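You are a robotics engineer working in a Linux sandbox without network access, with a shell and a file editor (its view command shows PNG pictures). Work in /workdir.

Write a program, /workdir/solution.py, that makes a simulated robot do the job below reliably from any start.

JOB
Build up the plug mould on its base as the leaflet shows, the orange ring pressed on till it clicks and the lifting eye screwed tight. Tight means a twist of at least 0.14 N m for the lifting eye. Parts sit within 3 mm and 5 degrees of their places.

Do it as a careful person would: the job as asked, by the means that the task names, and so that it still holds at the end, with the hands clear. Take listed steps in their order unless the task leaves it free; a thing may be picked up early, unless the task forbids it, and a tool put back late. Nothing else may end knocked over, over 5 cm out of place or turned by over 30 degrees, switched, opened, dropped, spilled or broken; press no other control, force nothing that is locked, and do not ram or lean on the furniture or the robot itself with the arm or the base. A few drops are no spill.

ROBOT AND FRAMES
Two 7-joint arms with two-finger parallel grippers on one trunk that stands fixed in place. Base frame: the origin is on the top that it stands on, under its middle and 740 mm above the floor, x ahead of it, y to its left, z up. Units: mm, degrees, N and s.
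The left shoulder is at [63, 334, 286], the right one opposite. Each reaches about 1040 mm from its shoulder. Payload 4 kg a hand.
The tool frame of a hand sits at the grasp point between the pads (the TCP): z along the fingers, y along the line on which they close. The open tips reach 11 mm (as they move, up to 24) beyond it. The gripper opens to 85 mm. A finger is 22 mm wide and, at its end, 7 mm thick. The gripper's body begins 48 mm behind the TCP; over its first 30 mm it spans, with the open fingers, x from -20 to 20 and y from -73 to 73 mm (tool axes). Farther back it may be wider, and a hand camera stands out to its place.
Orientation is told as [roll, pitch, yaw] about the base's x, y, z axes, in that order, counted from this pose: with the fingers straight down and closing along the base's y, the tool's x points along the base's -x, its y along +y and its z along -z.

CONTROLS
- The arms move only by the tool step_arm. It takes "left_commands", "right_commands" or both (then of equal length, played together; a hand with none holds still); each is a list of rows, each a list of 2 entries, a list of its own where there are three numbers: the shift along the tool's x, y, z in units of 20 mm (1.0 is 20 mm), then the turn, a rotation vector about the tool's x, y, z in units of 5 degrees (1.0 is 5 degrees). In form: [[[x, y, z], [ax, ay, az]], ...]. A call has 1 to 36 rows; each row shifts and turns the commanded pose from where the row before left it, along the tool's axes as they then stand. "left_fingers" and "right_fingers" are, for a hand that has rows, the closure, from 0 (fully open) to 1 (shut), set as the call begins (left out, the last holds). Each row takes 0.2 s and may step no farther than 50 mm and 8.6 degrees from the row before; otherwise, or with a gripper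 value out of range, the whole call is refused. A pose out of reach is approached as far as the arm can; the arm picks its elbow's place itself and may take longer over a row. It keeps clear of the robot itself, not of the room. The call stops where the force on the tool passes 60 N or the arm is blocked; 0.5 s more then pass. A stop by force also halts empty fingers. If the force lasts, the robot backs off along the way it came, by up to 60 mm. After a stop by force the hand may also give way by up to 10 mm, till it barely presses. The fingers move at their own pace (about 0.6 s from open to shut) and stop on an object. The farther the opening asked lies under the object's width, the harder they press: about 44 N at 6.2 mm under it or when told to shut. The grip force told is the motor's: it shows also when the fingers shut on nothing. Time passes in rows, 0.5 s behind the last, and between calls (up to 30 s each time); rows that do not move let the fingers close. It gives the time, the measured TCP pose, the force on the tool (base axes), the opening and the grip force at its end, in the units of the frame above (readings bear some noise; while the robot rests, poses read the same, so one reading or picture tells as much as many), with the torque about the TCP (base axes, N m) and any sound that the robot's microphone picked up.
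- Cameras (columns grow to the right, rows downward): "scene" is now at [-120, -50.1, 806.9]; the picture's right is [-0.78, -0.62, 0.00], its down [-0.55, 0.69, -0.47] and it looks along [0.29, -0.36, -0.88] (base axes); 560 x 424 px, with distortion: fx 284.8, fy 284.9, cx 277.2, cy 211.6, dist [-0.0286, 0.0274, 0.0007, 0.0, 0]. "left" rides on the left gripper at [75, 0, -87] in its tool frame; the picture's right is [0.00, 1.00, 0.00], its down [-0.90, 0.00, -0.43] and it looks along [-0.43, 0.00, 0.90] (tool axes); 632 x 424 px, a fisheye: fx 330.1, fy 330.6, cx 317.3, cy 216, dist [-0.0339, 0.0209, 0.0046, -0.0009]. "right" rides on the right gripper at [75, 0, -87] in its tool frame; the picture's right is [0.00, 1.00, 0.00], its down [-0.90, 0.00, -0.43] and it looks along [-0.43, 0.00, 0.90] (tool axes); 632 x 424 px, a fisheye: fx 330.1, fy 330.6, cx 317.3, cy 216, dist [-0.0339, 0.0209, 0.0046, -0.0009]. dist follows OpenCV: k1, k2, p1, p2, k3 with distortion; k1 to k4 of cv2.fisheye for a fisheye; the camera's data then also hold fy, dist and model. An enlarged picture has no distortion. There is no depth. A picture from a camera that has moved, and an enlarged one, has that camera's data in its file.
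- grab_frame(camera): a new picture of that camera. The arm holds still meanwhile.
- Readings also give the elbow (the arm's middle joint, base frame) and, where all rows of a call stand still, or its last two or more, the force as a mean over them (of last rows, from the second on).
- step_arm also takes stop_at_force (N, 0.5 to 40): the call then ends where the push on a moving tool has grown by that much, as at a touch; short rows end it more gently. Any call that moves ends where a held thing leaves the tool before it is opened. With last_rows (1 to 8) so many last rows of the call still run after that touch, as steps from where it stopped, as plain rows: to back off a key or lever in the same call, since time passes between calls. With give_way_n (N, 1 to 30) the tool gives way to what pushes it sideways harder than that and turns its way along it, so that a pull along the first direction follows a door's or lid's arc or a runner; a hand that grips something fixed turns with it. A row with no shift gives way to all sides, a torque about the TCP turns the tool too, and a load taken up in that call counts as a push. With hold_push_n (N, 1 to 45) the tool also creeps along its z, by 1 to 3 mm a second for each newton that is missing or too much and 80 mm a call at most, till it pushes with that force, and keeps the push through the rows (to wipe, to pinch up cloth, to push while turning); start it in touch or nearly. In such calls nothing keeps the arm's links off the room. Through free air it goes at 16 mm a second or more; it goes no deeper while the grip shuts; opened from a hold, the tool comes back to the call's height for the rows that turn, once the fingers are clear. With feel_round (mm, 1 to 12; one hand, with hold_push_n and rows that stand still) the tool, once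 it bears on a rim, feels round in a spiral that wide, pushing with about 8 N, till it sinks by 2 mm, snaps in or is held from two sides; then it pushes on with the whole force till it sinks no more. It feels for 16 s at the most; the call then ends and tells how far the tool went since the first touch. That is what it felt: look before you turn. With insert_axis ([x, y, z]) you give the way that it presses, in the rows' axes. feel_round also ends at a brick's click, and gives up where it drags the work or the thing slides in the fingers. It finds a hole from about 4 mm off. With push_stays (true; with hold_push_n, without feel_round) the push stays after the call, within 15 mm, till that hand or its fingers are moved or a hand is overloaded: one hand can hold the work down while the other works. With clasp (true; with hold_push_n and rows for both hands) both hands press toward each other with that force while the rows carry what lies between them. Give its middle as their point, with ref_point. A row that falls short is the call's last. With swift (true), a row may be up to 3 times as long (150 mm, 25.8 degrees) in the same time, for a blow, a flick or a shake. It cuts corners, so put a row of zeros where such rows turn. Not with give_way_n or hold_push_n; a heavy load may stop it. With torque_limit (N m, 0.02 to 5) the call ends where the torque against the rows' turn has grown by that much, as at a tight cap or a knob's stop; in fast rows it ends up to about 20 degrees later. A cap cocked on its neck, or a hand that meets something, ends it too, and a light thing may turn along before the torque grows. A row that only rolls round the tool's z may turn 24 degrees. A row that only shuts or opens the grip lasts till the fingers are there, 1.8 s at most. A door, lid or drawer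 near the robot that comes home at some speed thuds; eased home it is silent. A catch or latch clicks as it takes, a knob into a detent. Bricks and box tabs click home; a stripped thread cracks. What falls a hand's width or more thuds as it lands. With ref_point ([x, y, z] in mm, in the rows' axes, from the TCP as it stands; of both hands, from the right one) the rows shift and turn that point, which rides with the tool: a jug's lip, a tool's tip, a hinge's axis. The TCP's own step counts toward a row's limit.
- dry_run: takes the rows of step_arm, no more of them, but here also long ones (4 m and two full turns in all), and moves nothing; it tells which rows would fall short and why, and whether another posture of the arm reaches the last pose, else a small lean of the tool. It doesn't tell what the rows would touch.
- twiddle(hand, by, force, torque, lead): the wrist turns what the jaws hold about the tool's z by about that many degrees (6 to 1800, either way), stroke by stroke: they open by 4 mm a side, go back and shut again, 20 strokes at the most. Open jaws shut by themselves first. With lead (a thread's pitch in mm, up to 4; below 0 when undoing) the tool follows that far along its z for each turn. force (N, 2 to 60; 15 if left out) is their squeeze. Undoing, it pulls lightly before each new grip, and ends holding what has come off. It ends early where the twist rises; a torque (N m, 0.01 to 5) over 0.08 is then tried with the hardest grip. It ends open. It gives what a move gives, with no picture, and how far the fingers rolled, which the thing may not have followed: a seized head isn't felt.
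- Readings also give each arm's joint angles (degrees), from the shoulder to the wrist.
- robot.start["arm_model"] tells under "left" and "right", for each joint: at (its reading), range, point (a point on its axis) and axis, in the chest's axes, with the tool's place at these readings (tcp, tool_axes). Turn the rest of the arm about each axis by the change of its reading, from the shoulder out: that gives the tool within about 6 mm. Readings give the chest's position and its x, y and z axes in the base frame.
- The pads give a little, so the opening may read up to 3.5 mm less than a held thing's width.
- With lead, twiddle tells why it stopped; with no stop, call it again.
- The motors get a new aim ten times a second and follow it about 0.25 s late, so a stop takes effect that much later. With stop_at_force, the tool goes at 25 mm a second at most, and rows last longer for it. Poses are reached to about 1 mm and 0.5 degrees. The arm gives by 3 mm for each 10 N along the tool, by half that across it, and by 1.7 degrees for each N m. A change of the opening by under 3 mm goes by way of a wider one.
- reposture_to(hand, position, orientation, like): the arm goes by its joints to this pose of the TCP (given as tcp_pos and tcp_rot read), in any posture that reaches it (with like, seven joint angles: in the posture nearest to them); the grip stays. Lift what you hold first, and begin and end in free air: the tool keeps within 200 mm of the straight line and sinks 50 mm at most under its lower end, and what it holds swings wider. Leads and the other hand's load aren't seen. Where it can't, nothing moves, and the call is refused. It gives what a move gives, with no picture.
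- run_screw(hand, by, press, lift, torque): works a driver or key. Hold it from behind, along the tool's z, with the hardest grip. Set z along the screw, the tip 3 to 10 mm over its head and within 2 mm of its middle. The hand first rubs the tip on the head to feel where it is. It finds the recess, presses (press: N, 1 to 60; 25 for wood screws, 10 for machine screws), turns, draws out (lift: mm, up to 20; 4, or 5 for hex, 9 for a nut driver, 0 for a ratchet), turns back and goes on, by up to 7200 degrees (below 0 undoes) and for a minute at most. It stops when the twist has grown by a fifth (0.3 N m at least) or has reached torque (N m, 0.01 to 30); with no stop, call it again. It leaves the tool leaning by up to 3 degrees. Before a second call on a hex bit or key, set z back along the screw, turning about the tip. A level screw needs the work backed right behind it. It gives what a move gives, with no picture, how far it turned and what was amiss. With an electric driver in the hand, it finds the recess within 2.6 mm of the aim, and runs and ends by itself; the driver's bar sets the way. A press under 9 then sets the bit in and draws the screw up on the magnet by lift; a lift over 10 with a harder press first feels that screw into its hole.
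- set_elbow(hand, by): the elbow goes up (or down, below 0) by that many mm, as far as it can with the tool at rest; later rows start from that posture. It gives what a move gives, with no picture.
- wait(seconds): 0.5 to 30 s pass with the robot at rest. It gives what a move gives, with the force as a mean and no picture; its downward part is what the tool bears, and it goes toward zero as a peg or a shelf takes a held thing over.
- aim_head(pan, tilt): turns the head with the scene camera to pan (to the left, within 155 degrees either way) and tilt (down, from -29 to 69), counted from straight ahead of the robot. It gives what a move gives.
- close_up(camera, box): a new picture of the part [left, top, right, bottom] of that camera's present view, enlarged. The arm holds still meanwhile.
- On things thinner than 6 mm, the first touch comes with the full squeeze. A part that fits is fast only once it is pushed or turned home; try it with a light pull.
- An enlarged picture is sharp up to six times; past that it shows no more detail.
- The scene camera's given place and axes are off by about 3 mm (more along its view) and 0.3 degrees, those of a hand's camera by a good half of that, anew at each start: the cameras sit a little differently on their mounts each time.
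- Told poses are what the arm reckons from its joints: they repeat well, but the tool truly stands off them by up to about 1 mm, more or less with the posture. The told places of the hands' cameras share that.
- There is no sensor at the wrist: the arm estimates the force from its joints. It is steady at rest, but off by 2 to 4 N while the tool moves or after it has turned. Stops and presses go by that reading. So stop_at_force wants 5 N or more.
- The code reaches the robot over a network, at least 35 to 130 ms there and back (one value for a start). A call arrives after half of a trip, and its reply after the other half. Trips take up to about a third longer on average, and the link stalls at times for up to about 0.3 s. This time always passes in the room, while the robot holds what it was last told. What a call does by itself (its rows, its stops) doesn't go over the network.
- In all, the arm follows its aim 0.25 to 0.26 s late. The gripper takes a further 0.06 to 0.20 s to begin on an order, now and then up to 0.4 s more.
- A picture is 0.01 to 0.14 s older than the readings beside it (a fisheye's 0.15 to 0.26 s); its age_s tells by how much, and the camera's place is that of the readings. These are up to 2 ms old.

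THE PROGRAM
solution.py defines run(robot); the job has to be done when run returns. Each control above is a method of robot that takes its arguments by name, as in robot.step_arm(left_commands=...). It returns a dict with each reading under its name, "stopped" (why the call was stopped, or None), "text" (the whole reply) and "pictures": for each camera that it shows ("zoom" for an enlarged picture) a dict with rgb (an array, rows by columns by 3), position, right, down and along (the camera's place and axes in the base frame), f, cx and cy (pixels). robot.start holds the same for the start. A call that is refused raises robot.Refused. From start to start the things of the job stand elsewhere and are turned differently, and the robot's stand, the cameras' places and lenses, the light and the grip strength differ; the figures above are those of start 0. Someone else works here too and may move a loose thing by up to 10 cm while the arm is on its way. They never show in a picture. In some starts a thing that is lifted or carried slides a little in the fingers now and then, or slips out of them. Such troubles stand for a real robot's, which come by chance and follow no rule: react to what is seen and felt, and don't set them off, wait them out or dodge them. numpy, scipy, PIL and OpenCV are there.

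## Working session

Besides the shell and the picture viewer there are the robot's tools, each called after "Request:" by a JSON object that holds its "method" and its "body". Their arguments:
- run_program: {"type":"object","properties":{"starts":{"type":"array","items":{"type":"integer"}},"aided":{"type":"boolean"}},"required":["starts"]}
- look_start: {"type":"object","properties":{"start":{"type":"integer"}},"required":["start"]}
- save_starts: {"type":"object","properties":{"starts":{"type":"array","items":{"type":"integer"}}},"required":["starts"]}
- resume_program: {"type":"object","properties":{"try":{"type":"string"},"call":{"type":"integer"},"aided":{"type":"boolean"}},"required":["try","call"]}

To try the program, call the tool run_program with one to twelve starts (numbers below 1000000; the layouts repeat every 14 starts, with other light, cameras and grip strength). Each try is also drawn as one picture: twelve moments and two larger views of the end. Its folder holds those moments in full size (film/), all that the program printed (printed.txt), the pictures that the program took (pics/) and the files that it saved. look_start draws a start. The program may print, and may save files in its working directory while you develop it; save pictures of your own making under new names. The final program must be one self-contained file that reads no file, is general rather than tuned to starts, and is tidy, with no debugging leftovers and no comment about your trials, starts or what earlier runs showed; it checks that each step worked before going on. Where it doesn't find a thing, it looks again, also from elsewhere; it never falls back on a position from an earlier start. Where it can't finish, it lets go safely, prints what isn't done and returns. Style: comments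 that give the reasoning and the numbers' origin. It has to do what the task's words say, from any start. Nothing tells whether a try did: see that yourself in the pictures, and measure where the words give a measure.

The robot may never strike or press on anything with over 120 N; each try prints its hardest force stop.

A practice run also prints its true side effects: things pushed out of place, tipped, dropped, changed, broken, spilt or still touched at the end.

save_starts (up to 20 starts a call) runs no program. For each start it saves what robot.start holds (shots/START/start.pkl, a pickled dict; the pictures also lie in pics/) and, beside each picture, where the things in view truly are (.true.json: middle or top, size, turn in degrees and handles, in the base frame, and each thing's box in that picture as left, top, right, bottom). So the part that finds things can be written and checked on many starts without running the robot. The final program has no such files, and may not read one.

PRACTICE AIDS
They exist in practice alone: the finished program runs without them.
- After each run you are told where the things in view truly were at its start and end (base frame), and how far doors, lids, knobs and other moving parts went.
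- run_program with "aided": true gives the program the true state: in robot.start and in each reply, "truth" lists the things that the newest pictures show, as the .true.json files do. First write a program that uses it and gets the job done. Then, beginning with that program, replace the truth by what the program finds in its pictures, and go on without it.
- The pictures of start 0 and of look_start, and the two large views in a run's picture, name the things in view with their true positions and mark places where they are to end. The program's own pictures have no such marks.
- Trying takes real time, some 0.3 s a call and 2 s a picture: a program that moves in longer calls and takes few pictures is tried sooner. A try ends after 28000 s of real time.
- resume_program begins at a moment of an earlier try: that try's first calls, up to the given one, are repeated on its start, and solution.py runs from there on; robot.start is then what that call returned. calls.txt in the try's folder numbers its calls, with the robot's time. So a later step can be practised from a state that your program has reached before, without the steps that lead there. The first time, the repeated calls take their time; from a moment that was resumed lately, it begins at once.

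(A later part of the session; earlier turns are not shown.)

```bash
cd /workdir; cat /tmp/bash_jobs.1000/a58662ec0e7b/rc 2>/dev/null; cat /tmp/bash_jobs.1000/a58662ec0e7b/stdout | head -120; wc -l src/*.py
```

```text
2117 lines
    96 src/10_head.py
   182 src/20_shape.py
   171 src/25_parts.py
   163 src/30_view.py
   156 src/35_fit.py
   106 src/40_hand.py
    72 src/50_kin.py
   201 src/55_arm.py
   119 src/60_plan.py
   260 src/70_find.py
   136 src/75_load.py
   335 src/80_job.py
   112 src/90_debug.py
  2109 total
```

```bash
cd /workdir; cat src/10_head.py src/20_shape.py src/25_parts.py
```

```text
"""Builds up the plug mould on its base, in the order of the leaflet.

Every part is found by fitting its edges to pictures of the hand cameras. For each
part an arm and a lean of the gripper are planned that reach both the part and its
place. The part is measured again in the fingers, lowered onto its place by feel,
and then looked at. Units are mm, degrees and N; poses are 4 x 4 matrices.
"""
import collections
import copy
import functools
import itertools

import cv2
import numpy as np
from scipy.fft import fft2, ifft2
from scipy.spatial.transform import Rotation


# ---------------------------------------------------------------- poses

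def pose(xyz=(0, 0, 0), rot=None):
    T = np.eye(4)
    T[:3, 3] = xyz
    if rot is not None:
        T[:3, :3] = rot
    return T


def turn(vector):
    """Rotation matrix of a rotation vector in degrees."""
    return cv2.Rodrigues(np.radians(np.asarray(vector, float)))[0]


def turn_of(R):
    return Rotation.from_matrix(R[:3, :3]).as_rotvec(degrees=True)


def flat(x, y, z=0.0, yaw=0.0):
    """An upright pose."""
    return pose((x, y, z), turn((0, 0, yaw)))


def shifted(T, by):
    out = T.copy()
    out[:3, 3] += by
    return out


def raised(T, by):
    return shifted(T, (0, 0, by))


def inverse(T):
    return pose(-T[:3, :3].T @ T[:3, 3], T[:3, :3].T)


def apply(T, points):
    return np.asarray(points, float) @ T[:3, :3].T + T[:3, 3]


def yaw_of(T):
    return np.degrees(np.arctan2(T[1, 0], T[0, 0]))


def tilt_of(T):
    return np.degrees(np.arccos(np.clip(T[2, 2], -1, 1)))


def wrap(angle, period=360):
    return (angle + period / 2) % period - period / 2


def norm(v):
    return np.linalg.norm(v, axis=-1)


def unit(v):
    v = np.asarray(v, float)
    return v / np.maximum(norm(v), 1e-9)[..., None]


def apart(A, B):
    """Distance and angle between two poses."""
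    return norm(A[:3, 3] - B[:3, 3]), norm(turn_of(A[:3, :3].T @ B[:3, :3]))


def between(A, B, share):
    step = turn_of(A[:3, :3].T @ B[:3, :3])
    return pose(A[:3, 3] + share * (B[:3, 3] - A[:3, 3]), A[:3, :3] @ turn(share * step))


def segment_distance(points, a, b):
    """Distances of points from the segments a to b; the arrays broadcast."""
    along = b - a
    share = np.clip(((points - a) * along).sum(-1) / (along * along).sum(-1), 0, 1)
    return norm(points - a - share[..., None] * along)
# ---------------------------------------------------------------- shapes

BOTH = (-1, 1)


class Shape:
    """The edges that a thing shows, and the solids that can hide edges."""

    def __init__(self, spacing=2.0):
        self.spacing = spacing
        self.points, self.tangents = np.zeros((0, 3)), np.zeros((0, 3))
        self.weights = np.zeros(0)
        self.mouths = np.zeros((0, 4))  # x, y, z, radius of the hole an edge lies in
        self.tubes = np.zeros((0, 8))   # centre, direction, radius, weight of round stretches
        self.meshes = []
        self.boxes, self.rods, self.balls = [], [], np.zeros((0, 4))
        self.hulls = []                 # corner points of each convex piece

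    def _add(self, points, tangents, weight, mouth=(0, 0, 0, 0)):
        count = len(points)
        self.points = np.vstack([self.points, points])
        self.tangents = np.vstack([self.tangents, np.broadcast_to(tangents, (count, 3))])
        self.weights = np.append(self.weights, np.full(count, weight))
        self.mouths = np.vstack([self.mouths, np.tile(mouth, (count, 1))])

    def _along(self, length, least=2):
        count = max(least, int(length / self.spacing + 0.37))
        return (np.arange(count) + 0.5) / count

    def line(self, a, b, weight=1.0):
        a, b = np.array(a, float), np.array(b, float)
        self._add(a + np.outer(self._along(norm(b - a) / 1.5), b - a), unit(b - a), weight)

    def circle(self, x, y, z, radius, weight=1.0, mouth=(0, 0, 0, 0)):
        angle = 2 * np.pi * self._along(2 * np.pi * radius, 16)
        cos, sin, zero = np.cos(angle), np.sin(angle), 0 * angle
        self._add(np.stack([x + radius * cos, y + radius * sin, z + zero], 1),
                  np.stack([-sin, cos, zero], 1), weight, mouth)

    def box(self, low, high):
        """A solid without edges."""
        low, high = np.minimum(low, high).astype(float), np.maximum(low, high).astype(float)
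        self.boxes.append((low, high))
        self.hulls.append(np.array(list(itertools.product(*zip(low, high)))))
        return self

    def post(self, x, y, bottom, top, radius):
        """A round solid without edges."""
        self.rods.append((x, y, bottom, top, radius))
        self.hulls.append(np.array([(x + radius * np.cos(a), y + radius * np.sin(a), z)
                                    for a in np.arange(16) * np.pi / 8 for z in (bottom, top)]))
        return self

    def block(self, length, width, bottom, top, x=0.0, y=0.0, weight=1.0):
        """The lower edges count less: they merge with the shadow under the block."""
        corners = [(x + i * length / 2, y + j * width / 2)
                   for i, j in ((-1, -1), (1, -1), (1, 1), (-1, 1))]
        for a, b in zip(corners, corners[1:] + corners[:1]):
            self.line((*a, top), (*b, top), weight)
            self.line((*a, bottom), (*b, bottom), 0.3 * weight)
            self.line((*a, bottom), (*a, top), 0.6 * weight)
        return self.box((*corners[0], bottom), (*corners[2], top))

    def hole(self, x, y, top, radius, chamfer, floor=None, up=1):
        """A chamfered hole in a face that looks up (or down, with up = -1)."""
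        mouth = (x, y, top, radius + chamfer + 0.05)
        self.circle(x, y, top, radius + chamfer)
        if chamfer:
            self.circle(x, y, top - up * chamfer, radius, 1.0, mouth)
        if floor is not None:
            self.circle(x, y, floor, radius, 0.5, mouth)
        return self

    def rod(self, x, y, bottom, top, radius, chamfer, foot_chamfer=0.0):
        self.circle(x, y, top, radius - chamfer)
        self.circle(x, y, bottom + foot_chamfer, radius, 0.4)
        self.post(x, y, bottom + foot_chamfer, top - chamfer, radius)
        if chamfer:
            self.circle(x, y, top - chamfer, radius)
            self.post(x, y, top - chamfer, top, radius - chamfer)
        if foot_chamfer:
            self.circle(x, y, bottom, radius - foot_chamfer, 0.4)
            self.post(x, y, bottom, bottom + foot_chamfer, radius - foot_chamfer)
        low, high = bottom + foot_chamfer, top - chamfer
        heights = low + self._along(high - low) * (high - low)
        return self.tube([(x, y, z) for z in heights], (0, 0, 1), radius)

    def tube(self, centres, directions, radius, weight=1.0):
        """A round stretch: its outline depends on where it is seen from."""
        count = len(centres)
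        self.tubes = np.vstack([self.tubes, np.hstack([
            centres, np.broadcast_to(directions, (count, 3)), np.tile((radius, weight), (count, 1))])])
        return self

    def hoop(self, T, radius, thickness):
        """A ring of round wire about the z axis of T, kept as a mesh with its normals."""
        a, b = np.meshgrid(2 * np.pi * self._along(2 * np.pi * radius),
                           2 * np.pi * self._along(np.pi * thickness, 14), indexing="ij")
        centres = apply(T, radius * np.stack([np.cos(a), np.sin(a), 0 * a], 2))
        normals = np.stack([np.cos(b) * np.cos(a), np.cos(b) * np.sin(a), np.sin(b)], 2) @ T[:3, :3].T
        self.meshes.append(np.dstack([centres + thickness / 2 * normals, normals]))
        self.hulls.append(self.meshes[-1][::3, ::2, :3].reshape(-1, 3))
        self.balls = np.vstack([self.balls, [(*centre, thickness / 2) for centre in centres[::2, 0]]])
        return self

    def join(self, other, by):
        """Takes in another shape, shifted."""
        x, y, z = by
        self.points = np.vstack([self.points, other.points + by])
        self.tangents = np.vstack([self.tangents, other.tangents])
        self.weights = np.append(self.weights, other.weights)
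        self.mouths = np.vstack([self.mouths, other.mouths + (x, y, z, 0)])
        self.tubes = np.vstack([self.tubes, other.tubes + (x, y, z, 0, 0, 0, 0, 0)])
        self.meshes += [mesh + (x, y, z, 0, 0, 0) for mesh in other.meshes]
        self.balls = np.vstack([self.balls, other.balls + (x, y, z, 0)])
        self.boxes += [(low + by, high + by) for low, high in other.boxes]
        self.rods += [tuple(np.add(rod, (x, y, z, z, 0))) for rod in other.rods]
        self.hulls += [hull + by for hull in other.hulls]
        return self

    def lifted(self):
        """The shape in the air, where its lower edges show as well as the upper ones."""
        shape = copy.copy(self)
        shape.weights = np.ones(len(self.weights))
        return shape

    def corners(self, T):
        return apply(T, np.vstack(self.hulls))

    def outline(self, eye):
        """Edge points, their directions and weights, as seen from eye."""
        centres, directions = self.tubes[:, :3], self.tubes[:, 3:6]
        across = np.cross(directions, unit(eye - centres))
        side = unit(across) * self.tubes[:, 6:7]
        # Seen nearly end on, a round side shrinks to nothing, and so does its weight.
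        weight = self.tubes[:, 7] * np.minimum(2.5 * norm(across), 1)
        edges = [(self.points, self.tangents, self.weights),
                 (centres + side, directions, weight), (centres - side, directions, weight)]
        for mesh, axis in itertools.product(self.meshes, (0, 1)):  # where it turns from the eye
            facing = ((eye - mesh[..., :3]) * mesh[..., 3:]).sum(2)
            at = facing * np.roll(facing, 1, axis) < 0
            share = facing[at] / (facing - np.roll(facing, 1, axis))[at]
            rim = mesh[at] + share[:, None] * (np.roll(mesh, 1, axis) - mesh)[at]
            edges.append((rim[:, :3], unit(np.cross(rim[:, 3:], eye - rim[:, :3])), np.ones(len(rim))))
        return tuple(map(np.concatenate, zip(*edges)))

    def shows(self, points, eye):
        """Which points of the outline the thing does not hide itself."""
        starts, seen = points.copy(), np.ones(len(points), bool)
        inside = np.flatnonzero(self.mouths[:, 3] > 0)
        if len(inside):
            mouth, ray = self.mouths[inside], eye - points[inside]
            share = (mouth[:, 2] - points[inside, 2]) / np.where(ray[:, 2] == 0, 1e-9, ray[:, 2])
            starts[inside] += share[:, None] * ray
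            seen[inside] = (share > 0) & (norm(starts[inside, :2] - mouth[:, :2]) < mouth[:, 3])
        return seen & ~self.hides(starts, eye)

    def hides(self, points, eye, margin=-0.12):
        """Which of the lines from the points to eye pass through the solids."""
        ray = eye - points
        ray = np.where(np.abs(ray) < 1e-9, 1e-9, ray)
        hidden = np.zeros(len(points), bool)
        for low, high in self.boxes:
            a, b = (low - margin - points) / ray, (high + margin - points) / ray
            hidden |= (np.maximum(np.minimum(a, b).max(1), 0)
                       < np.minimum(np.maximum(a, b).min(1), 1))
        square = (ray[:, :2] ** 2).sum(1)
        for x, y, bottom, top, radius in self.rods:
            off = points[:, :2] - (x, y)
            mid = -(off * ray[:, :2]).sum(1) / square
            half = mid ** 2 - ((off ** 2).sum(1) - (radius + margin) ** 2) / square
            half = np.sqrt(np.maximum(half, 0))
            a = (bottom - margin - points[:, 2]) / ray[:, 2]
            b = (top + margin - points[:, 2]) / ray[:, 2]
            hidden |= (np.maximum(np.maximum(np.minimum(a, b), mid - half), 0)
                       < np.minimum(np.minimum(np.maximum(a, b), mid + half), 1))
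        if len(self.balls):
            misses = segment_distance(self.balls[:, None, :3], points, eye)
            hidden |= (misses < self.balls[:, 3:] + margin).any(0)
        return hidden


# ---------------------------------------------------------------- the kit
# Sizes were measured in pictures taken from several sides. Each part's frame lies in the
# middle of its underside, x along its length and y toward the back of the mould. The
# outlines of the plates are half a mm under their true size, for their edges are broken.


def base_shape():
    shape = Shape().block(179, 83, 0, 16, y=-0.3, weight=0.7)
    for s in BOTH:
        for x, y, top in ((66, -16, 61.2), (66, 16, 26), (38, 13, 49.3)):
            shape.rod(s * x, y, 16, top, 3.95, 1.5)
        shape.box((s * 84, -12, 0), (s * 118, 12, 25)).post(s * 102, 0, 25, 30, 6)  # a clamp
    return shape


SOCKETS = ((-60, -30), (0, -30), (60, -30))  # the holder's wide holes


def holder_shape():
    shape = Shape(3.0).block(169.6, 103.6, 0, 18)
    for x, y in SOCKETS:
        shape.hole(x, y, 18, 7.4, 0)
    return shape.post(-60, 30, 18, 28, 3.5).post(0, 30, 18, 28, 3.5)  # the springs' pegs


def ejector_shape():
    shape = Shape().block(99.6, 51.6, 0, 12)
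    for s in BOTH:
        shape.hole(s * 38, 13, 12, 4.3, 1, 0).rod(s * 22, 0, 12, 63, 2.45, 1.1)
    return shape


def spring_shape():
    """Where the coils start is not known, so only the two flat end coils are modelled."""
    shape = Shape(1.0).hoop(flat(0, 0, 20), 6.1, 2.6).hoop(flat(0, 0, 2), 6.1, 2.6)
    shape.post(0, 0, 3.5, 18.5, 6.9)
    return shape.tube([(0, 0, z) for z in np.arange(3.0, 20)], (0, 0, 1), 7.25, 0.7)


def spacer_shape():
    shape = Shape(1.5).block(23.5, 57.5, 0, 34)
    for s in BOTH:
        shape.hole(0, s * 16, 34, 4.25, 1).hole(0, s * 16, 0, 4.25, 1, up=-1)
    return shape


def core_shape():
    shape = Shape().block(155.5, 57.5, 0, 18)
    for s in BOTH:
        shape.hole(s * 66, 14, 18, 6.2, 1, 5).hole(s * 66, -16, 18, 4.23, 1, 0)
        shape.hole(s * 22, 0, 18, 12.3, 1, 8).circle(s * 22, 0, 8, 4, 0.5, (s * 22, 0, 18, 13.3))
        shape.hole(s * 66, -16, 0, 4.23, 1, up=-1).hole(s * 22, 0, 0, 3.6, 1, up=-1)
    return shape


def insert_shape():
    shape = Shape(1.0).rod(0, 0, 0, 10, 11.95, 1, 1).rod(0, 0, 10, 22, 7.95, 1)
    return shape.hole(0, 0, 22, 3, 0.4).hole(0, 0, 0, 3, 0.4, up=-1)


def pillar_shape():
    return Shape(1.0).rod(0, 0, 0, 34, 6, 1.5, 1.5)


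def cavity_shape():
    shape = Shape().block(155.5, 57.5, 0, 22).hole(0, 0, 22, 6.28, 0.9).hole(46, 0, 22, 4.17, 0.9)
    for s in BOTH:
        shape.hole(s * 66, 14, 22, 6.38, 1, 0).hole(s * 66, 14, 0, 6.38, 1, up=-1)
        shape.hole(s * 22, 0, 0, 9, 1, up=-1)
    return shape.hole(0, 0, 0, 6.28, 0.9, up=-1)


def bush_shape():
    shape = Shape(1.0).rod(0, 0, 22, 34, 11, 1.2).rod(0, 0, 0, 22, 6, 0, 1.5)
    return shape.hole(0, 0, 34, 2.1, 0)


def ring_shape():
    shape = Shape(1.5).rod(0, 0, 0, 11, 20.95, 0.8, 0.8)
    return shape.hole(0, 0, 11, 11.4, 1.2, 1).hole(0, 0, 0, 11.4, 1.2, up=-1)


def eye_shape():
    shape = Shape(1.0).rod(0, 0, 0, 11, 4, 0, 1).rod(0, 0, 11, 18.5, 9.5, 2)
    return shape.hoop(pose((0, 0, 33.5), turn((90, 0, 0))), 12.5, 8)


class Kind:
    """What is known of one kind of thing.

    period: the turn about its z axis after which it looks the same (0 if it is round).
    grips: the yaw of the closing line from the y axis, the width there, and the heights
        that the fingertips may reach down to, best first.
    entry: how far above its place a part first touches what guides it.
    rough: how far the shape may be off the true edges.
    falls: the turns from upright in which it can come to rest.
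    waists: yaw, width, bottom and top of the stretches where it is widest.
    """

    def __init__(self, shape, period, hue=None, grips=(), entry=0.0, falls=(), waists=(), rough=0.1,
                 stands=True, reversible=False, threaded=False):
        self.shape, self.period, self.hue, self.grips, self.entry = shape, period, hue, grips, entry
        self.falls, self.waists, self.rough = falls, waists, rough
        self.stands, self.reversible, self.threaded = stands, reversible, threaded
        self.size = np.ptp(shape.corners(np.eye(4)), axis=0)
        self.height = shape.corners(np.eye(4))[:, 2].max()
        self.middle = np.array([0, 0, self.height / 2])

    def alike(self, A, B):
        """Whether two turns about the upright leave it looking the same."""
        return not self.period or abs(wrap(yaw_of(A) - yaw_of(B), self.period)) < 1

    def rested(self, fall):
        """Its pose after a turn, on the bench and with its middle over the origin."""
        T = pose(rot=turn(fall)) @ pose(-self.middle)
        return raised(T, -self.shape.corners(T)[:, 2].min())


SIDE, OVER = (0, 90, 0), (0, 180, 0)

KINDS = {
    "base": Kind(base_shape(), 360),
    "holder": Kind(holder_shape(), 360),
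    "ejector plate": Kind(ejector_shape(), 360, "red", [(0, 52, (2, 3.5))], 33.5,
                          [SIDE], [(0, 52, 0, 12)]),
    "return spring": Kind(spring_shape(), 0, "green", [(0, 15, (5, 8, 11))], 21.5,
                          [SIDE], [(0, 15, 1, 21)], rough=0.6, reversible=True),
    "spacer block": Kind(spacer_shape(), 180, None, [(0, 58, (10, 15, 20)), (90, 24, (10, 15, 20))], 45,
                         [SIDE, (90, 0, 0)], [(0, 58, 0, 34), (90, 24, 0, 34)], reversible=True),
    "core plate": Kind(core_shape(), 360, None, [(0, 58, (2.5, 5))], 29, [OVER], [(0, 58, 0, 18)]),
    "core insert": Kind(insert_shape(), 0, "yellow", [(0, 16, (12.5, 14))], 21,
                        [(0, 108, 0), OVER], [(0, 24, 1, 9)]),
    "guide pillar": Kind(pillar_shape(), 0, None, [(0, 12, (16.5, 19, 22))], 13,
                         [SIDE], [(0, 12, 2, 32)], stands=False, reversible=True),
    "cavity plate": Kind(cavity_shape(), 360, "blue", [(0, 58, (3, 6))], 22, [OVER], [(0, 58, 0, 22)]),
    "sprue bush": Kind(bush_shape(), 0, None, [(0, 22, (23.5, 25))], 22,
                       [(0, 76, 0), OVER], [(0, 22, 22, 33)], stands=False),
    "locating ring": Kind(ring_shape(), 0, "yellow", [(0, 42, (2, 3.5))], 12,
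                          [SIDE], [(0, 42, 1, 10)], reversible=True),
    "lifting eye": Kind(eye_shape(), 180, None, [(0, 8, (24, 28)), (90, 33, (24, 28))], 11,
                        [(101, 0, 0)], [(90, 33, 31.5, 35.5)], rough=0.15, stands=False, threaded=True),
}

# The leaflet's order, with each part's place in the frame of the base.
LEAFLET = [("ejector plate", (0, 0, 16)),
           ("return spring", (-38, 13, 28)), ("return spring", (38, 13, 28)),
           ("spacer block", (-66, 0, 16)), ("spacer block", (66, 0, 16)),
           ("core plate", (0, 0, 50)),
           ("core insert", (-22, 0, 58)), ("core insert", (22, 0, 58)),
           ("guide pillar", (-66, 14, 55)), ("guide pillar", (66, 14, 55)),
           ("cavity plate", (0, 0, 68)), ("sprue bush", (0, 0, 68)),
           ("locating ring", (0, 0, 90)), ("lifting eye", (46, 0, 79))]

# Where the small parts stand in the holder, in its frame.
RACK = [("return spring", (-60, 30, 18)), ("return spring", (0, 30, 18)),
        ("lifting eye", (60, 30, 7)), ("guide pillar", (-60, -30, 4)),
        ("guide pillar", (0, -30, 4)), ("sprue bush", (60, -30, 4))]


FRONT = -220  # the bench's front edge, in the frame of the base


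def surroundings():
    """Room that the arms keep out of, in the frame of the base: the leaflets that lean at
    the back of the bench, the wall, and the neighbours' things beyond the yellow tapes."""
    shape = Shape()
    for z in range(0, 270, 30):
        shape.box((-1500, 274 + 0.43 * z, 0), (1500, 1500, z + 30))
    shape.box((-1500, 470, 0), (1500, 1500, 2000))
    return shape.box((-900, FRONT, 0), (-385, 272, 140)).box((400, FRONT, 0), (900, 272, 45))
```

```bash
cd /workdir; cat src/30_view.py src/35_fit.py src/40_hand.py
```

```text
# ---------------------------------------------------------------- pictures

class View:
    """A picture with its camera. told is where the camera should be, and mount the shift
    and the turn by which it truly stands off that."""

    def __init__(self, picture, told, mount=(0,) * 6):
        self.rgb = np.ascontiguousarray(picture["rgb"]).astype(np.float32)
        self.camera = told @ pose(mount[:3], turn(mount[3:]))
        self.focal = np.array([picture["f"], picture.get("fy", picture["f"])], float)
        self.centre = np.array([picture["cx"], picture["cy"]], float)
        self.fisheye = picture["dist"] if picture.get("model") == "fisheye" else None
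        self.size = np.array(self.rgb.shape[1::-1])
        self.hiders = []
        self.blank = np.zeros(self.rgb.shape[:2], np.float32)  # 1 where edges do not count
        self._slopes = {}

    def pixels(self, local):
        """Pixel places of points given in the camera's own frame."""
        xy = local[..., :2] / np.maximum(local[..., 2:], 1e-3)
        if self.fisheye is not None:
            k = self.fisheye
            radius = np.maximum(norm(xy), 1e-9)[..., None]
            angle = np.arctan(radius)
            s = angle ** 2
            xy = xy * angle * (1 + s * (k[0] + s * (k[1] + s * (k[2] + s * k[3])))) / radius
        return xy * self.focal + self.centre

    def project(self, points):
        return self.pixels(apply(inverse(self.camera), points))

    def contains(self, uv, border=3):
        return ((uv > border) & (uv < self.size - 1 - border)).all(-1)

    def rays(self, uv):
        """The directions in which pixels look; a fisheye's only roughly."""
        xy = (np.asarray(uv, float) - self.centre) / self.focal
        if self.fisheye is not None:
            xy = unit(xy) * np.tan(np.minimum(norm(xy) * (1 + 0.02 * norm(xy) ** 2), 1.0))[:, None]
        return unit(np.column_stack([xy, np.ones(len(xy))])) @ self.camera[:3, :3].T

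    def scale(self, point):
        """Pixels per mm at a point."""
        local = apply(inverse(self.camera), point)
        return self.focal[0] / max(local[2] if self.fisheye is None else norm(local), 1.0)

    def hidden(self, points, hiders=(), margin=0.4):
        eye = self.camera[:3, 3]
        hidden = np.zeros(len(points), bool)
        for shape, T in [*self.hiders, *hiders]:
            back = inverse(T)
            hidden |= shape.hides(apply(back, points), apply(back, eye), margin)
        return hidden

    def edges(self, shape, T, hiders=()):
        """The visible edge points of a shape at T: their numbers in its outline, their
        places in its own frame, their pixels, their normals and their weights."""
        to_camera = inverse(self.camera) @ T
        eye = inverse(to_camera)[:3, 3]
        points, tangents, weights = shape.outline(eye)
        uv = self.pixels(apply(to_camera, points))
        along = self.pixels(apply(to_camera, points + 0.01 * tangents)) - uv
        length = norm(along) / (0.01 * self.scale(T[:3, 3]))
        keep = np.flatnonzero(shape.shows(points, eye) & self.contains(uv) & (weights > 0.05)
                              & ~self.hidden(apply(T, points), hiders, -0.12) & (length > 0.15)
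                              & (sample(self.blank, uv) < 0.5))
        normals = unit(along[keep])[:, ::-1] * (1, -1)
        return keep, points[keep], uv[keep], normals, weights[keep] * np.minimum(2 * length[keep], 1)

    def slopes(self, blur):
        blur = max(0.8, round(blur * 2) / 2)
        if blur not in self._slopes:
            self._slopes[blur] = edge_field(self.rgb, blur)
        return self._slopes[blur]

    def crossings(self, uv, normals, reach, blur=1.0, keep=5):
        """The clearest edges across each normal within reach pixels: offsets and clarity."""
        offsets = np.arange(-np.ceil(reach) - 4, np.ceil(reach) + 4.1, 0.5, dtype=np.float32)
        across = uv[:, None] + offsets[:, None] * normals[:, None]
        along = normals[:, None, ::-1] * (1, -1)
        profile = np.log(sum(sample(self.rgb, across + s * along) for s in (-1.5, 0, 1.5)) / 3 + DARK)
        profile = cv2.GaussianBlur(profile, (int(12 * blur) | 1, 1), 2 * blur)
        slope = np.sqrt((np.gradient(profile, 0.5, axis=1) ** 2).mean(2)) * blur
        before, mid, after = slope[:, 6:-8], slope[:, 7:-7], slope[:, 8:-6]
        peak = np.where((mid > before) & (mid >= after), mid, 0)
        place = offsets[7:-7] + 0.25 * (before - after) / np.minimum(before - 2 * mid + after, -1e-9)
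        best = np.argsort(-peak, axis=1)[:, :keep]
        peak, place = np.take_along_axis(peak, best, 1), np.take_along_axis(place, best, 1)
        level = self.slopes(1.0)[1]
        return np.where(peak > 0, place, 0), peak ** 2 / (peak ** 2 + 2 * level ** 2)

    def hued(self, hue):
        """Which pixels are of a hue, by the logarithms of red and of blue over green."""
        image = np.log(cv2.GaussianBlur(self.rgb, (0, 0), 0.8) + DARK)
        tint = image[..., 0] - image[..., 1] + 1j * (image[..., 2] - image[..., 1])
        return (np.abs(tint) > 0.42) & (np.abs(wrap(np.angle(tint, deg=True) - HUES[hue])) < 33)

    def silhouette(self, hue, gap):
        """The same view with only the patches of a hue in it, closed over gaps (in pixels)."""
        view = copy.copy(self)
        disc = cv2.getStructuringElement(cv2.MORPH_ELLIPSE, (int(gap) | 1,) * 2)
        patches = cv2.morphologyEx(np.uint8(self.hued(hue) & (self.blank < 0.5)), cv2.MORPH_CLOSE, disc)
        view.rgb = np.float32([(120, 120, 120), (20, 120, 40)])[patches]
        view._slopes = {}
        return view

    def without(self, things):
        """The same view with known things taken out: all their edges, and the whole of their
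        small pieces, which shine and mirror."""
        view = copy.copy(self)
        view.hiders, blank = [*self.hiders, *things], np.zeros(self.rgb.shape[:2], np.uint8)
        for shape, T in things:
            scale = self.scale(T[:3, 3])
            _, _, uv, normals, _ = self.edges(shape, T)
            along = 0.9 * shape.spacing * scale * normals[:, ::-1] * (1, -1)
            cv2.polylines(blank, np.int32(np.stack([uv - along, uv + along], 1)), False, 1, int(2 * scale) + 1)
            for hull in shape.hulls:
                if np.ptp(hull[:, :2], axis=0).max() < 36:
                    blank |= self.covered(apply(T, hull))
        view.blank = np.float32(blank)
        return view

    def covered(self, corners):
        """Which pixels lie within the outline of some points."""
        inside = np.zeros(self.rgb.shape[:2], np.uint8)
        uv = np.clip(self.project(corners), -1e4, 1e4)
        return cv2.fillConvexPoly(inside, cv2.convexHull(np.round(uv).astype(np.int32)), 1) > 0

    def hue_share(self, shape, T, hue):
        """The share of this hue within a thing's outline."""
        inside = self.covered(shape.corners(T))
        return (self.hued(hue) & inside).sum() / max(inside.sum(), 1)


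HUES = {"red": 0, "yellow": -68, "green": -152, "blue": 140}  # directions of their tints
DARK = 25.0    # added before the logarithm, so that grain in the shadows is no edge
FAINT = 0.008  # the slope of log brightness that marks on the bench reach


def edge_field(rgb, blur, usable=np.s_[::4, ::4]):
    """Per pixel, how clear an edge is (0 to 1) times the cosine and sine of twice its
    direction; and the slope that grain alone reaches. Contrast counts relative to
    brightness, so the light matters little."""
    image = np.log(cv2.GaussianBlur(rgb, (0, 0), blur) + DARK)
    dx, dy = (cv2.Sobel(image, cv2.CV_32F, i, 1 - i) * blur / 8 for i in (1, 0))
    cos, sin = (dx * dx - dy * dy).mean(2), (2 * dx * dy).mean(2)
    power = np.hypot(cos, sin)
    level = max(FAINT, 3 * float(np.sqrt(np.percentile(power[usable], 40))))
    gain = 1 / (np.sqrt(power + 1e-12) * np.sqrt(power + 4 * level ** 2))
    return np.dstack([cos * gain, sin * gain]), level


def sample(image, uv):
    """Values of an image at pixel places of any shape."""
    flat_uv = np.asarray(uv, np.float32).reshape(-1, 2)
    width = 1024  # cv2.remap takes no more than 32767 rows or columns
    padded = np.vstack([flat_uv, np.zeros((-len(flat_uv) % width or width * (not len(flat_uv)), 2),
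                                          np.float32)]).reshape(-1, width, 2)
    values = cv2.remap(image, padded, None, cv2.INTER_LINEAR, borderMode=cv2.BORDER_REPLICATE)
    values = values.reshape(-1, *image.shape[2:])[:len(flat_uv)]
    return values.reshape(*np.shape(uv)[:-1], *image.shape[2:])


# ---------------------------------------------------------------- fitting shapes to pictures

def doubled(normals):
    """An edge's direction at twice its angle, so that its two senses count alike."""
    return np.stack([normals[:, 0] ** 2 - normals[:, 1] ** 2, 2 * normals[:, 0] * normals[:, 1]], 1)


def moved(T, step, frame):
    """T after a shift and a turn (six numbers) along and about the axes of frame."""
    return frame @ pose(step[:3], turn(step[3:])) @ inverse(frame) @ T


def agreement(view, shape, T, hiders=()):
    """How clearly the picture shows the shape's edges at T (0 to 1), and how many."""
    _, _, uv, normals, weights = view.edges(shape, T, hiders)
    if weights.sum() < 8:
        return 0.0, 0.0
    slopes = sample(view.slopes(0.25 * view.scale(T[:3, 3]))[0], uv)
    return (slopes * doubled(normals)).sum(1) @ weights / weights.sum(), weights.sum()


def sweep(view, shape, T, frame, reach, step, hiders, keep):
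    """The best places of a shape on a grid. reach and step hold six numbers, as in moved."""
    axes = [np.arange(-np.floor(r / s), np.floor(r / s) + 1) * s for r, s in zip(reach, step)]
    shifts = np.array(list(itertools.product(*axes[:3]))) @ frame[:3, :3].T
    slopes = view.slopes(0.5 * step[0] * view.scale(T[:3, 3]))[0]
    found = []
    for angles in itertools.product(*axes[3:]):
        turned = moved(T, (0, 0, 0, *angles), frame)
        _, points, _, normals, weights = view.edges(shape, turned, hiders)
        if weights.sum() < 8:
            continue
        some = slice(None, None, len(points) // 160 + 1)
        uv = view.project(apply(turned, points[some]) + shifts[:, None])
        scores = ((sample(slopes, uv) * doubled(normals[some])).sum(2) * view.contains(uv, 0)
                  @ weights[some] / weights[some].sum())
        found += [(scores[i], shifted(turned, shifts[i])) for i in np.argsort(-scores)[:12]]
    corners = shape.outline(np.array([1.0, 2.0, 500.0]))[0][::17]
    best = []
    for _, place in sorted(found, key=lambda f: -f[0]):
        if all(norm(apply(place, corners) - apply(other, corners)).mean() > 1.6 * step[0]
               for other in best):
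            best.append(place)
            if len(best) == keep:
                break
    return best


def settle(sights, start, spread, widths):
    """Least squares on edges. sights(values) lists (view, shape, pose, hiders) for a
    vector of unknowns, which is expected at zero give or take spread. Each edge point is
    drawn to the picture's edges near it, within a width (mm) that shrinks step by step."""
    values, stiffness = np.array(start, float), 1 / np.array(spread, float) ** 2
    for width in widths:
        nudged = [sights(values + 0.01 * row) for row in np.eye(len(values))]
        slopes, offsets, clarity, weights, blur = [], [], [], [], []
        for n, (view, shape, T, hiders) in enumerate(sights(values)):
            _, points, uv, normals, weight = view.edges(shape, T, hiders)
            if len(points) < 8:
                continue
            scale = view.scale(T[:3, 3])
            reach = max(width, 0.8 / scale)
            offset, clear = view.crossings(uv, normals, 2.5 * reach * scale, max(1, 0.12 * scale))
            slopes.append(np.stack([((view.project(apply(other[n][2], points)) - uv) * normals).sum(1)
                                    for other in nudged], 1) / (0.01 * scale))
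            offsets.append(offset / scale)
            clarity.append(clear)
            weights.append(weight)
            blur.append(np.full(len(points), reach))
        if not slopes:
            break
        slopes, offsets, clarity, weights, blur = map(
            np.concatenate, (slopes, offsets, clarity, weights, blur))
        # Neighbouring points err alike: together they count as 60 readings good to 0.2 mm.
        weights = weights * min(1, 60 / weights.sum()) / np.maximum(0.2, blur / 2) ** 2
        step = np.zeros(len(values))
        for _ in range(10):
            miss = offsets - (slopes @ step)[:, None]
            pull = clarity * np.exp(-0.5 * (miss / blur[:, None]) ** 2)
            pull *= (weights / (pull.sum(1) + 0.15))[:, None]
            step += np.linalg.solve(
                slopes.T @ (slopes * pull.sum(1)[:, None]) + np.diag(stiffness),
                slopes.T @ (pull * miss).sum(1) - stiffness * (values + step))
        values += step
    return values


def fit(view, shape, T, spread, frame=None, hiders=(), widths=(0.8, 0.5, 0.3, 0.2), expected=None):
    """The pose near T that fits the picture best, and its agreement. spread tells how far
    it may plausibly lie from the expected pose, along and about the axes of frame."""
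    expected = T if expected is None else expected
    frame = pose(T[:3, 3]) if frame is None else frame
    gap = inverse(frame) @ T @ inverse(expected) @ frame
    values = settle(lambda v: [(view, shape, moved(expected, v, frame), hiders)],
                    np.append(gap[:3, 3], turn_of(gap)), spread, widths)
    T = moved(expected, values, frame)
    return T, agreement(view, shape, T, hiders)[0]


def seek(view, shape, T, reach, step, spread, frame=None, hiders=(), keep=3, merit=lambda T: 0):
    """Sweeps for a shape round T and fits the best places. merit adds to a place's score
    what else speaks for it."""
    frame = pose(T[:3, 3]) if frame is None else frame
    widths = (0.8 * step[0], 0.5, 0.3, 0.2)
    fits = [fit(view, shape, place, spread, frame, hiders, widths, T)
            for place in [T, *sweep(view, shape, T, frame, reach, step, hiders, keep)]]
    return max(fits, key=lambda f: f[1] + merit(f[0]))


def scan(view, shape, rest, period, keep=5):
    """Likely poses anywhere in a picture for a shape that lies on the bench in the pose
    rest, turned by any angle up to period. The picture is flattened onto the level of the
    shape's outer edges and correlated with these."""
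    above = apply(inverse(rest), (0.0, 1.0, 1e4))
    points, tangents, weights = shape.outline(above)
    seen = shape.shows(points, above) & (weights > 0.5) & (np.abs(tangents @ rest[2, :3]) < 0.5)
    points, tangents = apply(rest, points[seen]), tangents[seen] @ rest[:3, :3].T
    outer = np.sort(points[norm(points[:, :2]) > 0.85 * norm(points[:, :2]).max(), 2])
    level = outer[len(outer) * 2 // 3]
    near = np.abs(points[:, 2] - level) < 13
    spots = points[near, 0] + 1j * points[near, 1]
    across = (unit(tangents[near, :2]) @ (1j, -1)) ** 2
    size = np.abs(spots).max()
    pitch = float(np.clip(size / 22, 1.0, 3.0))

    camera = view.camera
    height = camera[2, 3] - level
    rays = view.rays(np.array(list(itertools.product((0, 0.5, 1), repeat=2))) * view.size)
    ground = camera[:2, 3] + rays[:, :2] * (height / np.maximum(-rays[:, 2], 0.55))[:, None]
    low = ground.min(0) - size
    cells = [cv2.getOptimalDFTSize(int(n)) for n in (ground.max(0) + size - low) / pitch]
    grid = np.stack(np.broadcast_arrays(low[0] + pitch * np.arange(cells[0])[:, None],
                                        low[1] + pitch * np.arange(cells[1]), level), -1)
    uv = view.project(grid)
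    soft = cv2.GaussianBlur(view.rgb, (0, 0), max(0.4, 0.4 * pitch * view.focal[0] / height))
    usable = cv2.erode(view.contains(uv).astype(np.uint8), np.ones((5, 5), np.uint8))
    slopes = edge_field(sample(soft, uv), 0.8, usable > 0)[0]
    # Rows run along x here, which mirrors the directions.
    slopes *= (usable * (1 - sample(view.blank, uv)))[..., None]
    field = fft2(cv2.GaussianBlur(slopes, (0, 0), 0.6) @ np.complex64([-1, 1j]))

    best, angles = np.full(cells, -1.0, np.float32), np.zeros(cells, np.float32)
    count = int(np.ceil(np.radians(period) * size / (2 * pitch))) or 1
    for angle in np.arange(count) * np.radians(period) / count:
        at = spots * np.exp(1j * angle) / pitch
        template = np.zeros(cells, np.complex64)
        np.add.at(template, (np.round(at.real).astype(int), np.round(at.imag).astype(int)),
                  across * np.exp(2j * angle) / len(at))
        score = ifft2(field * fft2(template).conj()).real
        angles[score > best] = np.degrees(angle)
        best = np.maximum(best, score)
    peaks = np.argwhere(best >= cv2.dilate(best, np.ones((9, 9), np.uint8)))
    peaks = peaks[np.argsort(-best[tuple(peaks.T)])[:keep]]
    return [flat(*grid[i, j, :2], 0, angles[i, j]) @ rest for i, j in peaks if best[i, j] > 0.12]


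# ---------------------------------------------------------------- the gripper

OPEN = 85.2  # the opening at closure 0

# The hand camera in the tool frame, as the task gives it.
CAMERA = pose((75, 0, -87), turn((0, -25.5, 0)) @ turn((0, 0, 90)))


def tip(gap):
    """How far the fingertips reach beyond the TCP: they swing on links 57 mm long."""
    return np.sqrt(57 ** 2 - (gap / 2 - 6) ** 2) - 32.8


def finger_shape(gap):
    """The two pads and their backs."""
    shape, end, side = Shape(), tip(gap), gap / 2
    for s in BOTH:
        shape.box((-11, s * side, end - 37.5), (11, s * (side + 7), end))
        shape.box((-7.5, s * (side + 7), end - 46), (7.5, s * (side + 13.5), end - 6.5))
    return shape


def body_shape(gap):
    """The rest of the hand, as one hand's camera shows the other: knuckles, palm, motor
    housing, a box on its back and the camera module."""
    shape, end, side = Shape(), tip(gap), gap / 2
    for s in BOTH:
        shape.box((-14, s * side, -48), (14, s * (side + 32), end - 39))
        shape.box((-20, s * side, -50), (20, s * (side + 18), end - 47))
    shape.box((-20, -74, -95), (20, 74, -48)).box((-33, -38, -105), (33, 38, -72))
    shape.box((-42, -42, -200), (42, 42, -103)).box((-54, -15, -121), (-30, 15, -84))
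    return shape.box((33, -45, -168), (79, 45, -138))


def skin(shape, spacing):
    """Points all over the faces of a shape's boxes."""
    points = []
    for low, high in shape.boxes:
        grid = np.array(list(itertools.product(*(
            np.linspace(a, b, int(np.ceil((b - a) / spacing)) + 1) for a, b in zip(low, high)))))
        points.append(grid[((grid == low) | (grid == high)).any(1)])
    return np.vstack(points)


def envelope(shape, T, margin=0):
    """Points all over the box that holds a shape."""
    corners = shape.corners(np.eye(4))
    return apply(T, skin(Shape().box(corners.min(0) - margin, corners.max(0) + margin), 9))


@functools.lru_cache(maxsize=None)
def hand_points(gap):
    """Points on the fingers and on the body, too close for a pin to pass between them."""
    body = body_shape(gap).box((63, -13, -116), (98, 13, -84))  # with the camera itself
    return skin(finger_shape(gap), 6), skin(body, 14)


def jaw_marks():
    """Edges of the open pads and of the palm that the hand's camera sees. Their places are
    the mean over 29 cameras; how they are shifted tells how one camera sits on its mount."""
    shape = Shape(0.7)
    for s in BOTH:
        shape.line((11, s * 49.12, 5.5), (11, s * 49.12, 0.5))
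        shape.line((11, s * 44.12, 5), (11, s * 44.12, -24), 0.5)
        shape.line((-11, s * 42.81, 4), (-11, s * 42.77, -23))
        shape.line((10.2, s * 44.5, 8.79), (10.2, s * 48.5, 8.79), 2)
        shape.line((-5, s * 42.6, 10.83), (5, s * 42.6, 10.83))
        shape.line((11, s * 45, -26.28), (11, s * 49, -26.28), 0.5)
        shape.line((10, s * 10, -48.24), (10, s * 15, -48.24), 2)
        shape.line((10, s * 1.5, -49.97), (10, s * 8, -48.23))
    return shape


# ---------------------------------------------------------------- free room

class Ground:
    """The height of all that stands on the bench, on a 1 mm grid. It is kept three times,
    widened by what the fingers, the hand's body and the axis of an arm need at their sides."""

    CORNER, CELLS = np.array([-400, -1100]), np.array([1500, 1800])

    def __init__(self, solids):
        height = np.zeros(self.CELLS, np.float32)
        pieces = [apply(T, hull) for shape, T in solids for hull in shape.hulls]
        for piece in sorted(pieces, key=lambda p: p[:, 2].max()):
            outline = cv2.convexHull(np.round(piece[:, :2] - self.CORNER).astype(np.int32)[:, ::-1].copy())
            cv2.fillConvexPoly(height, outline, float(piece[:, 2].max()))
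        self.fingers = cv2.dilate(height, cv2.getStructuringElement(cv2.MORPH_ELLIPSE, (5, 5)))
        self.body = cv2.dilate(height, cv2.getStructuringElement(cv2.MORPH_ELLIPSE, (15, 15)))
        self.limbs = cv2.dilate(height, np.ones((101, 101), np.uint8))

    def above(self, layer, tools, points):
        """For each pose, how high the lowest of the points that ride with it is over a layer."""
        placed = (np.float32(tools[:, :3, :3]) @ np.float32(points).T) + np.float32(tools[:, :3, 3:])
        return self.over(layer, placed.transpose(0, 2, 1)).min(1)

    def over(self, layer, points):
        i, j = (np.clip(points[..., k] + (0.5 - self.CORNER[k]), 0, self.CELLS[k] - 1).astype(np.int32)
                for k in (0, 1))
        return points[..., 2] - layer[i, j]

    def room(self, tools, gap):
        """How far each tool pose could sink before the fingers, and before the body, touch."""
        fingers, body = hand_points(round(gap))
        return self.above(self.fingers, tools, fingers), self.above(self.body, tools, body)
```

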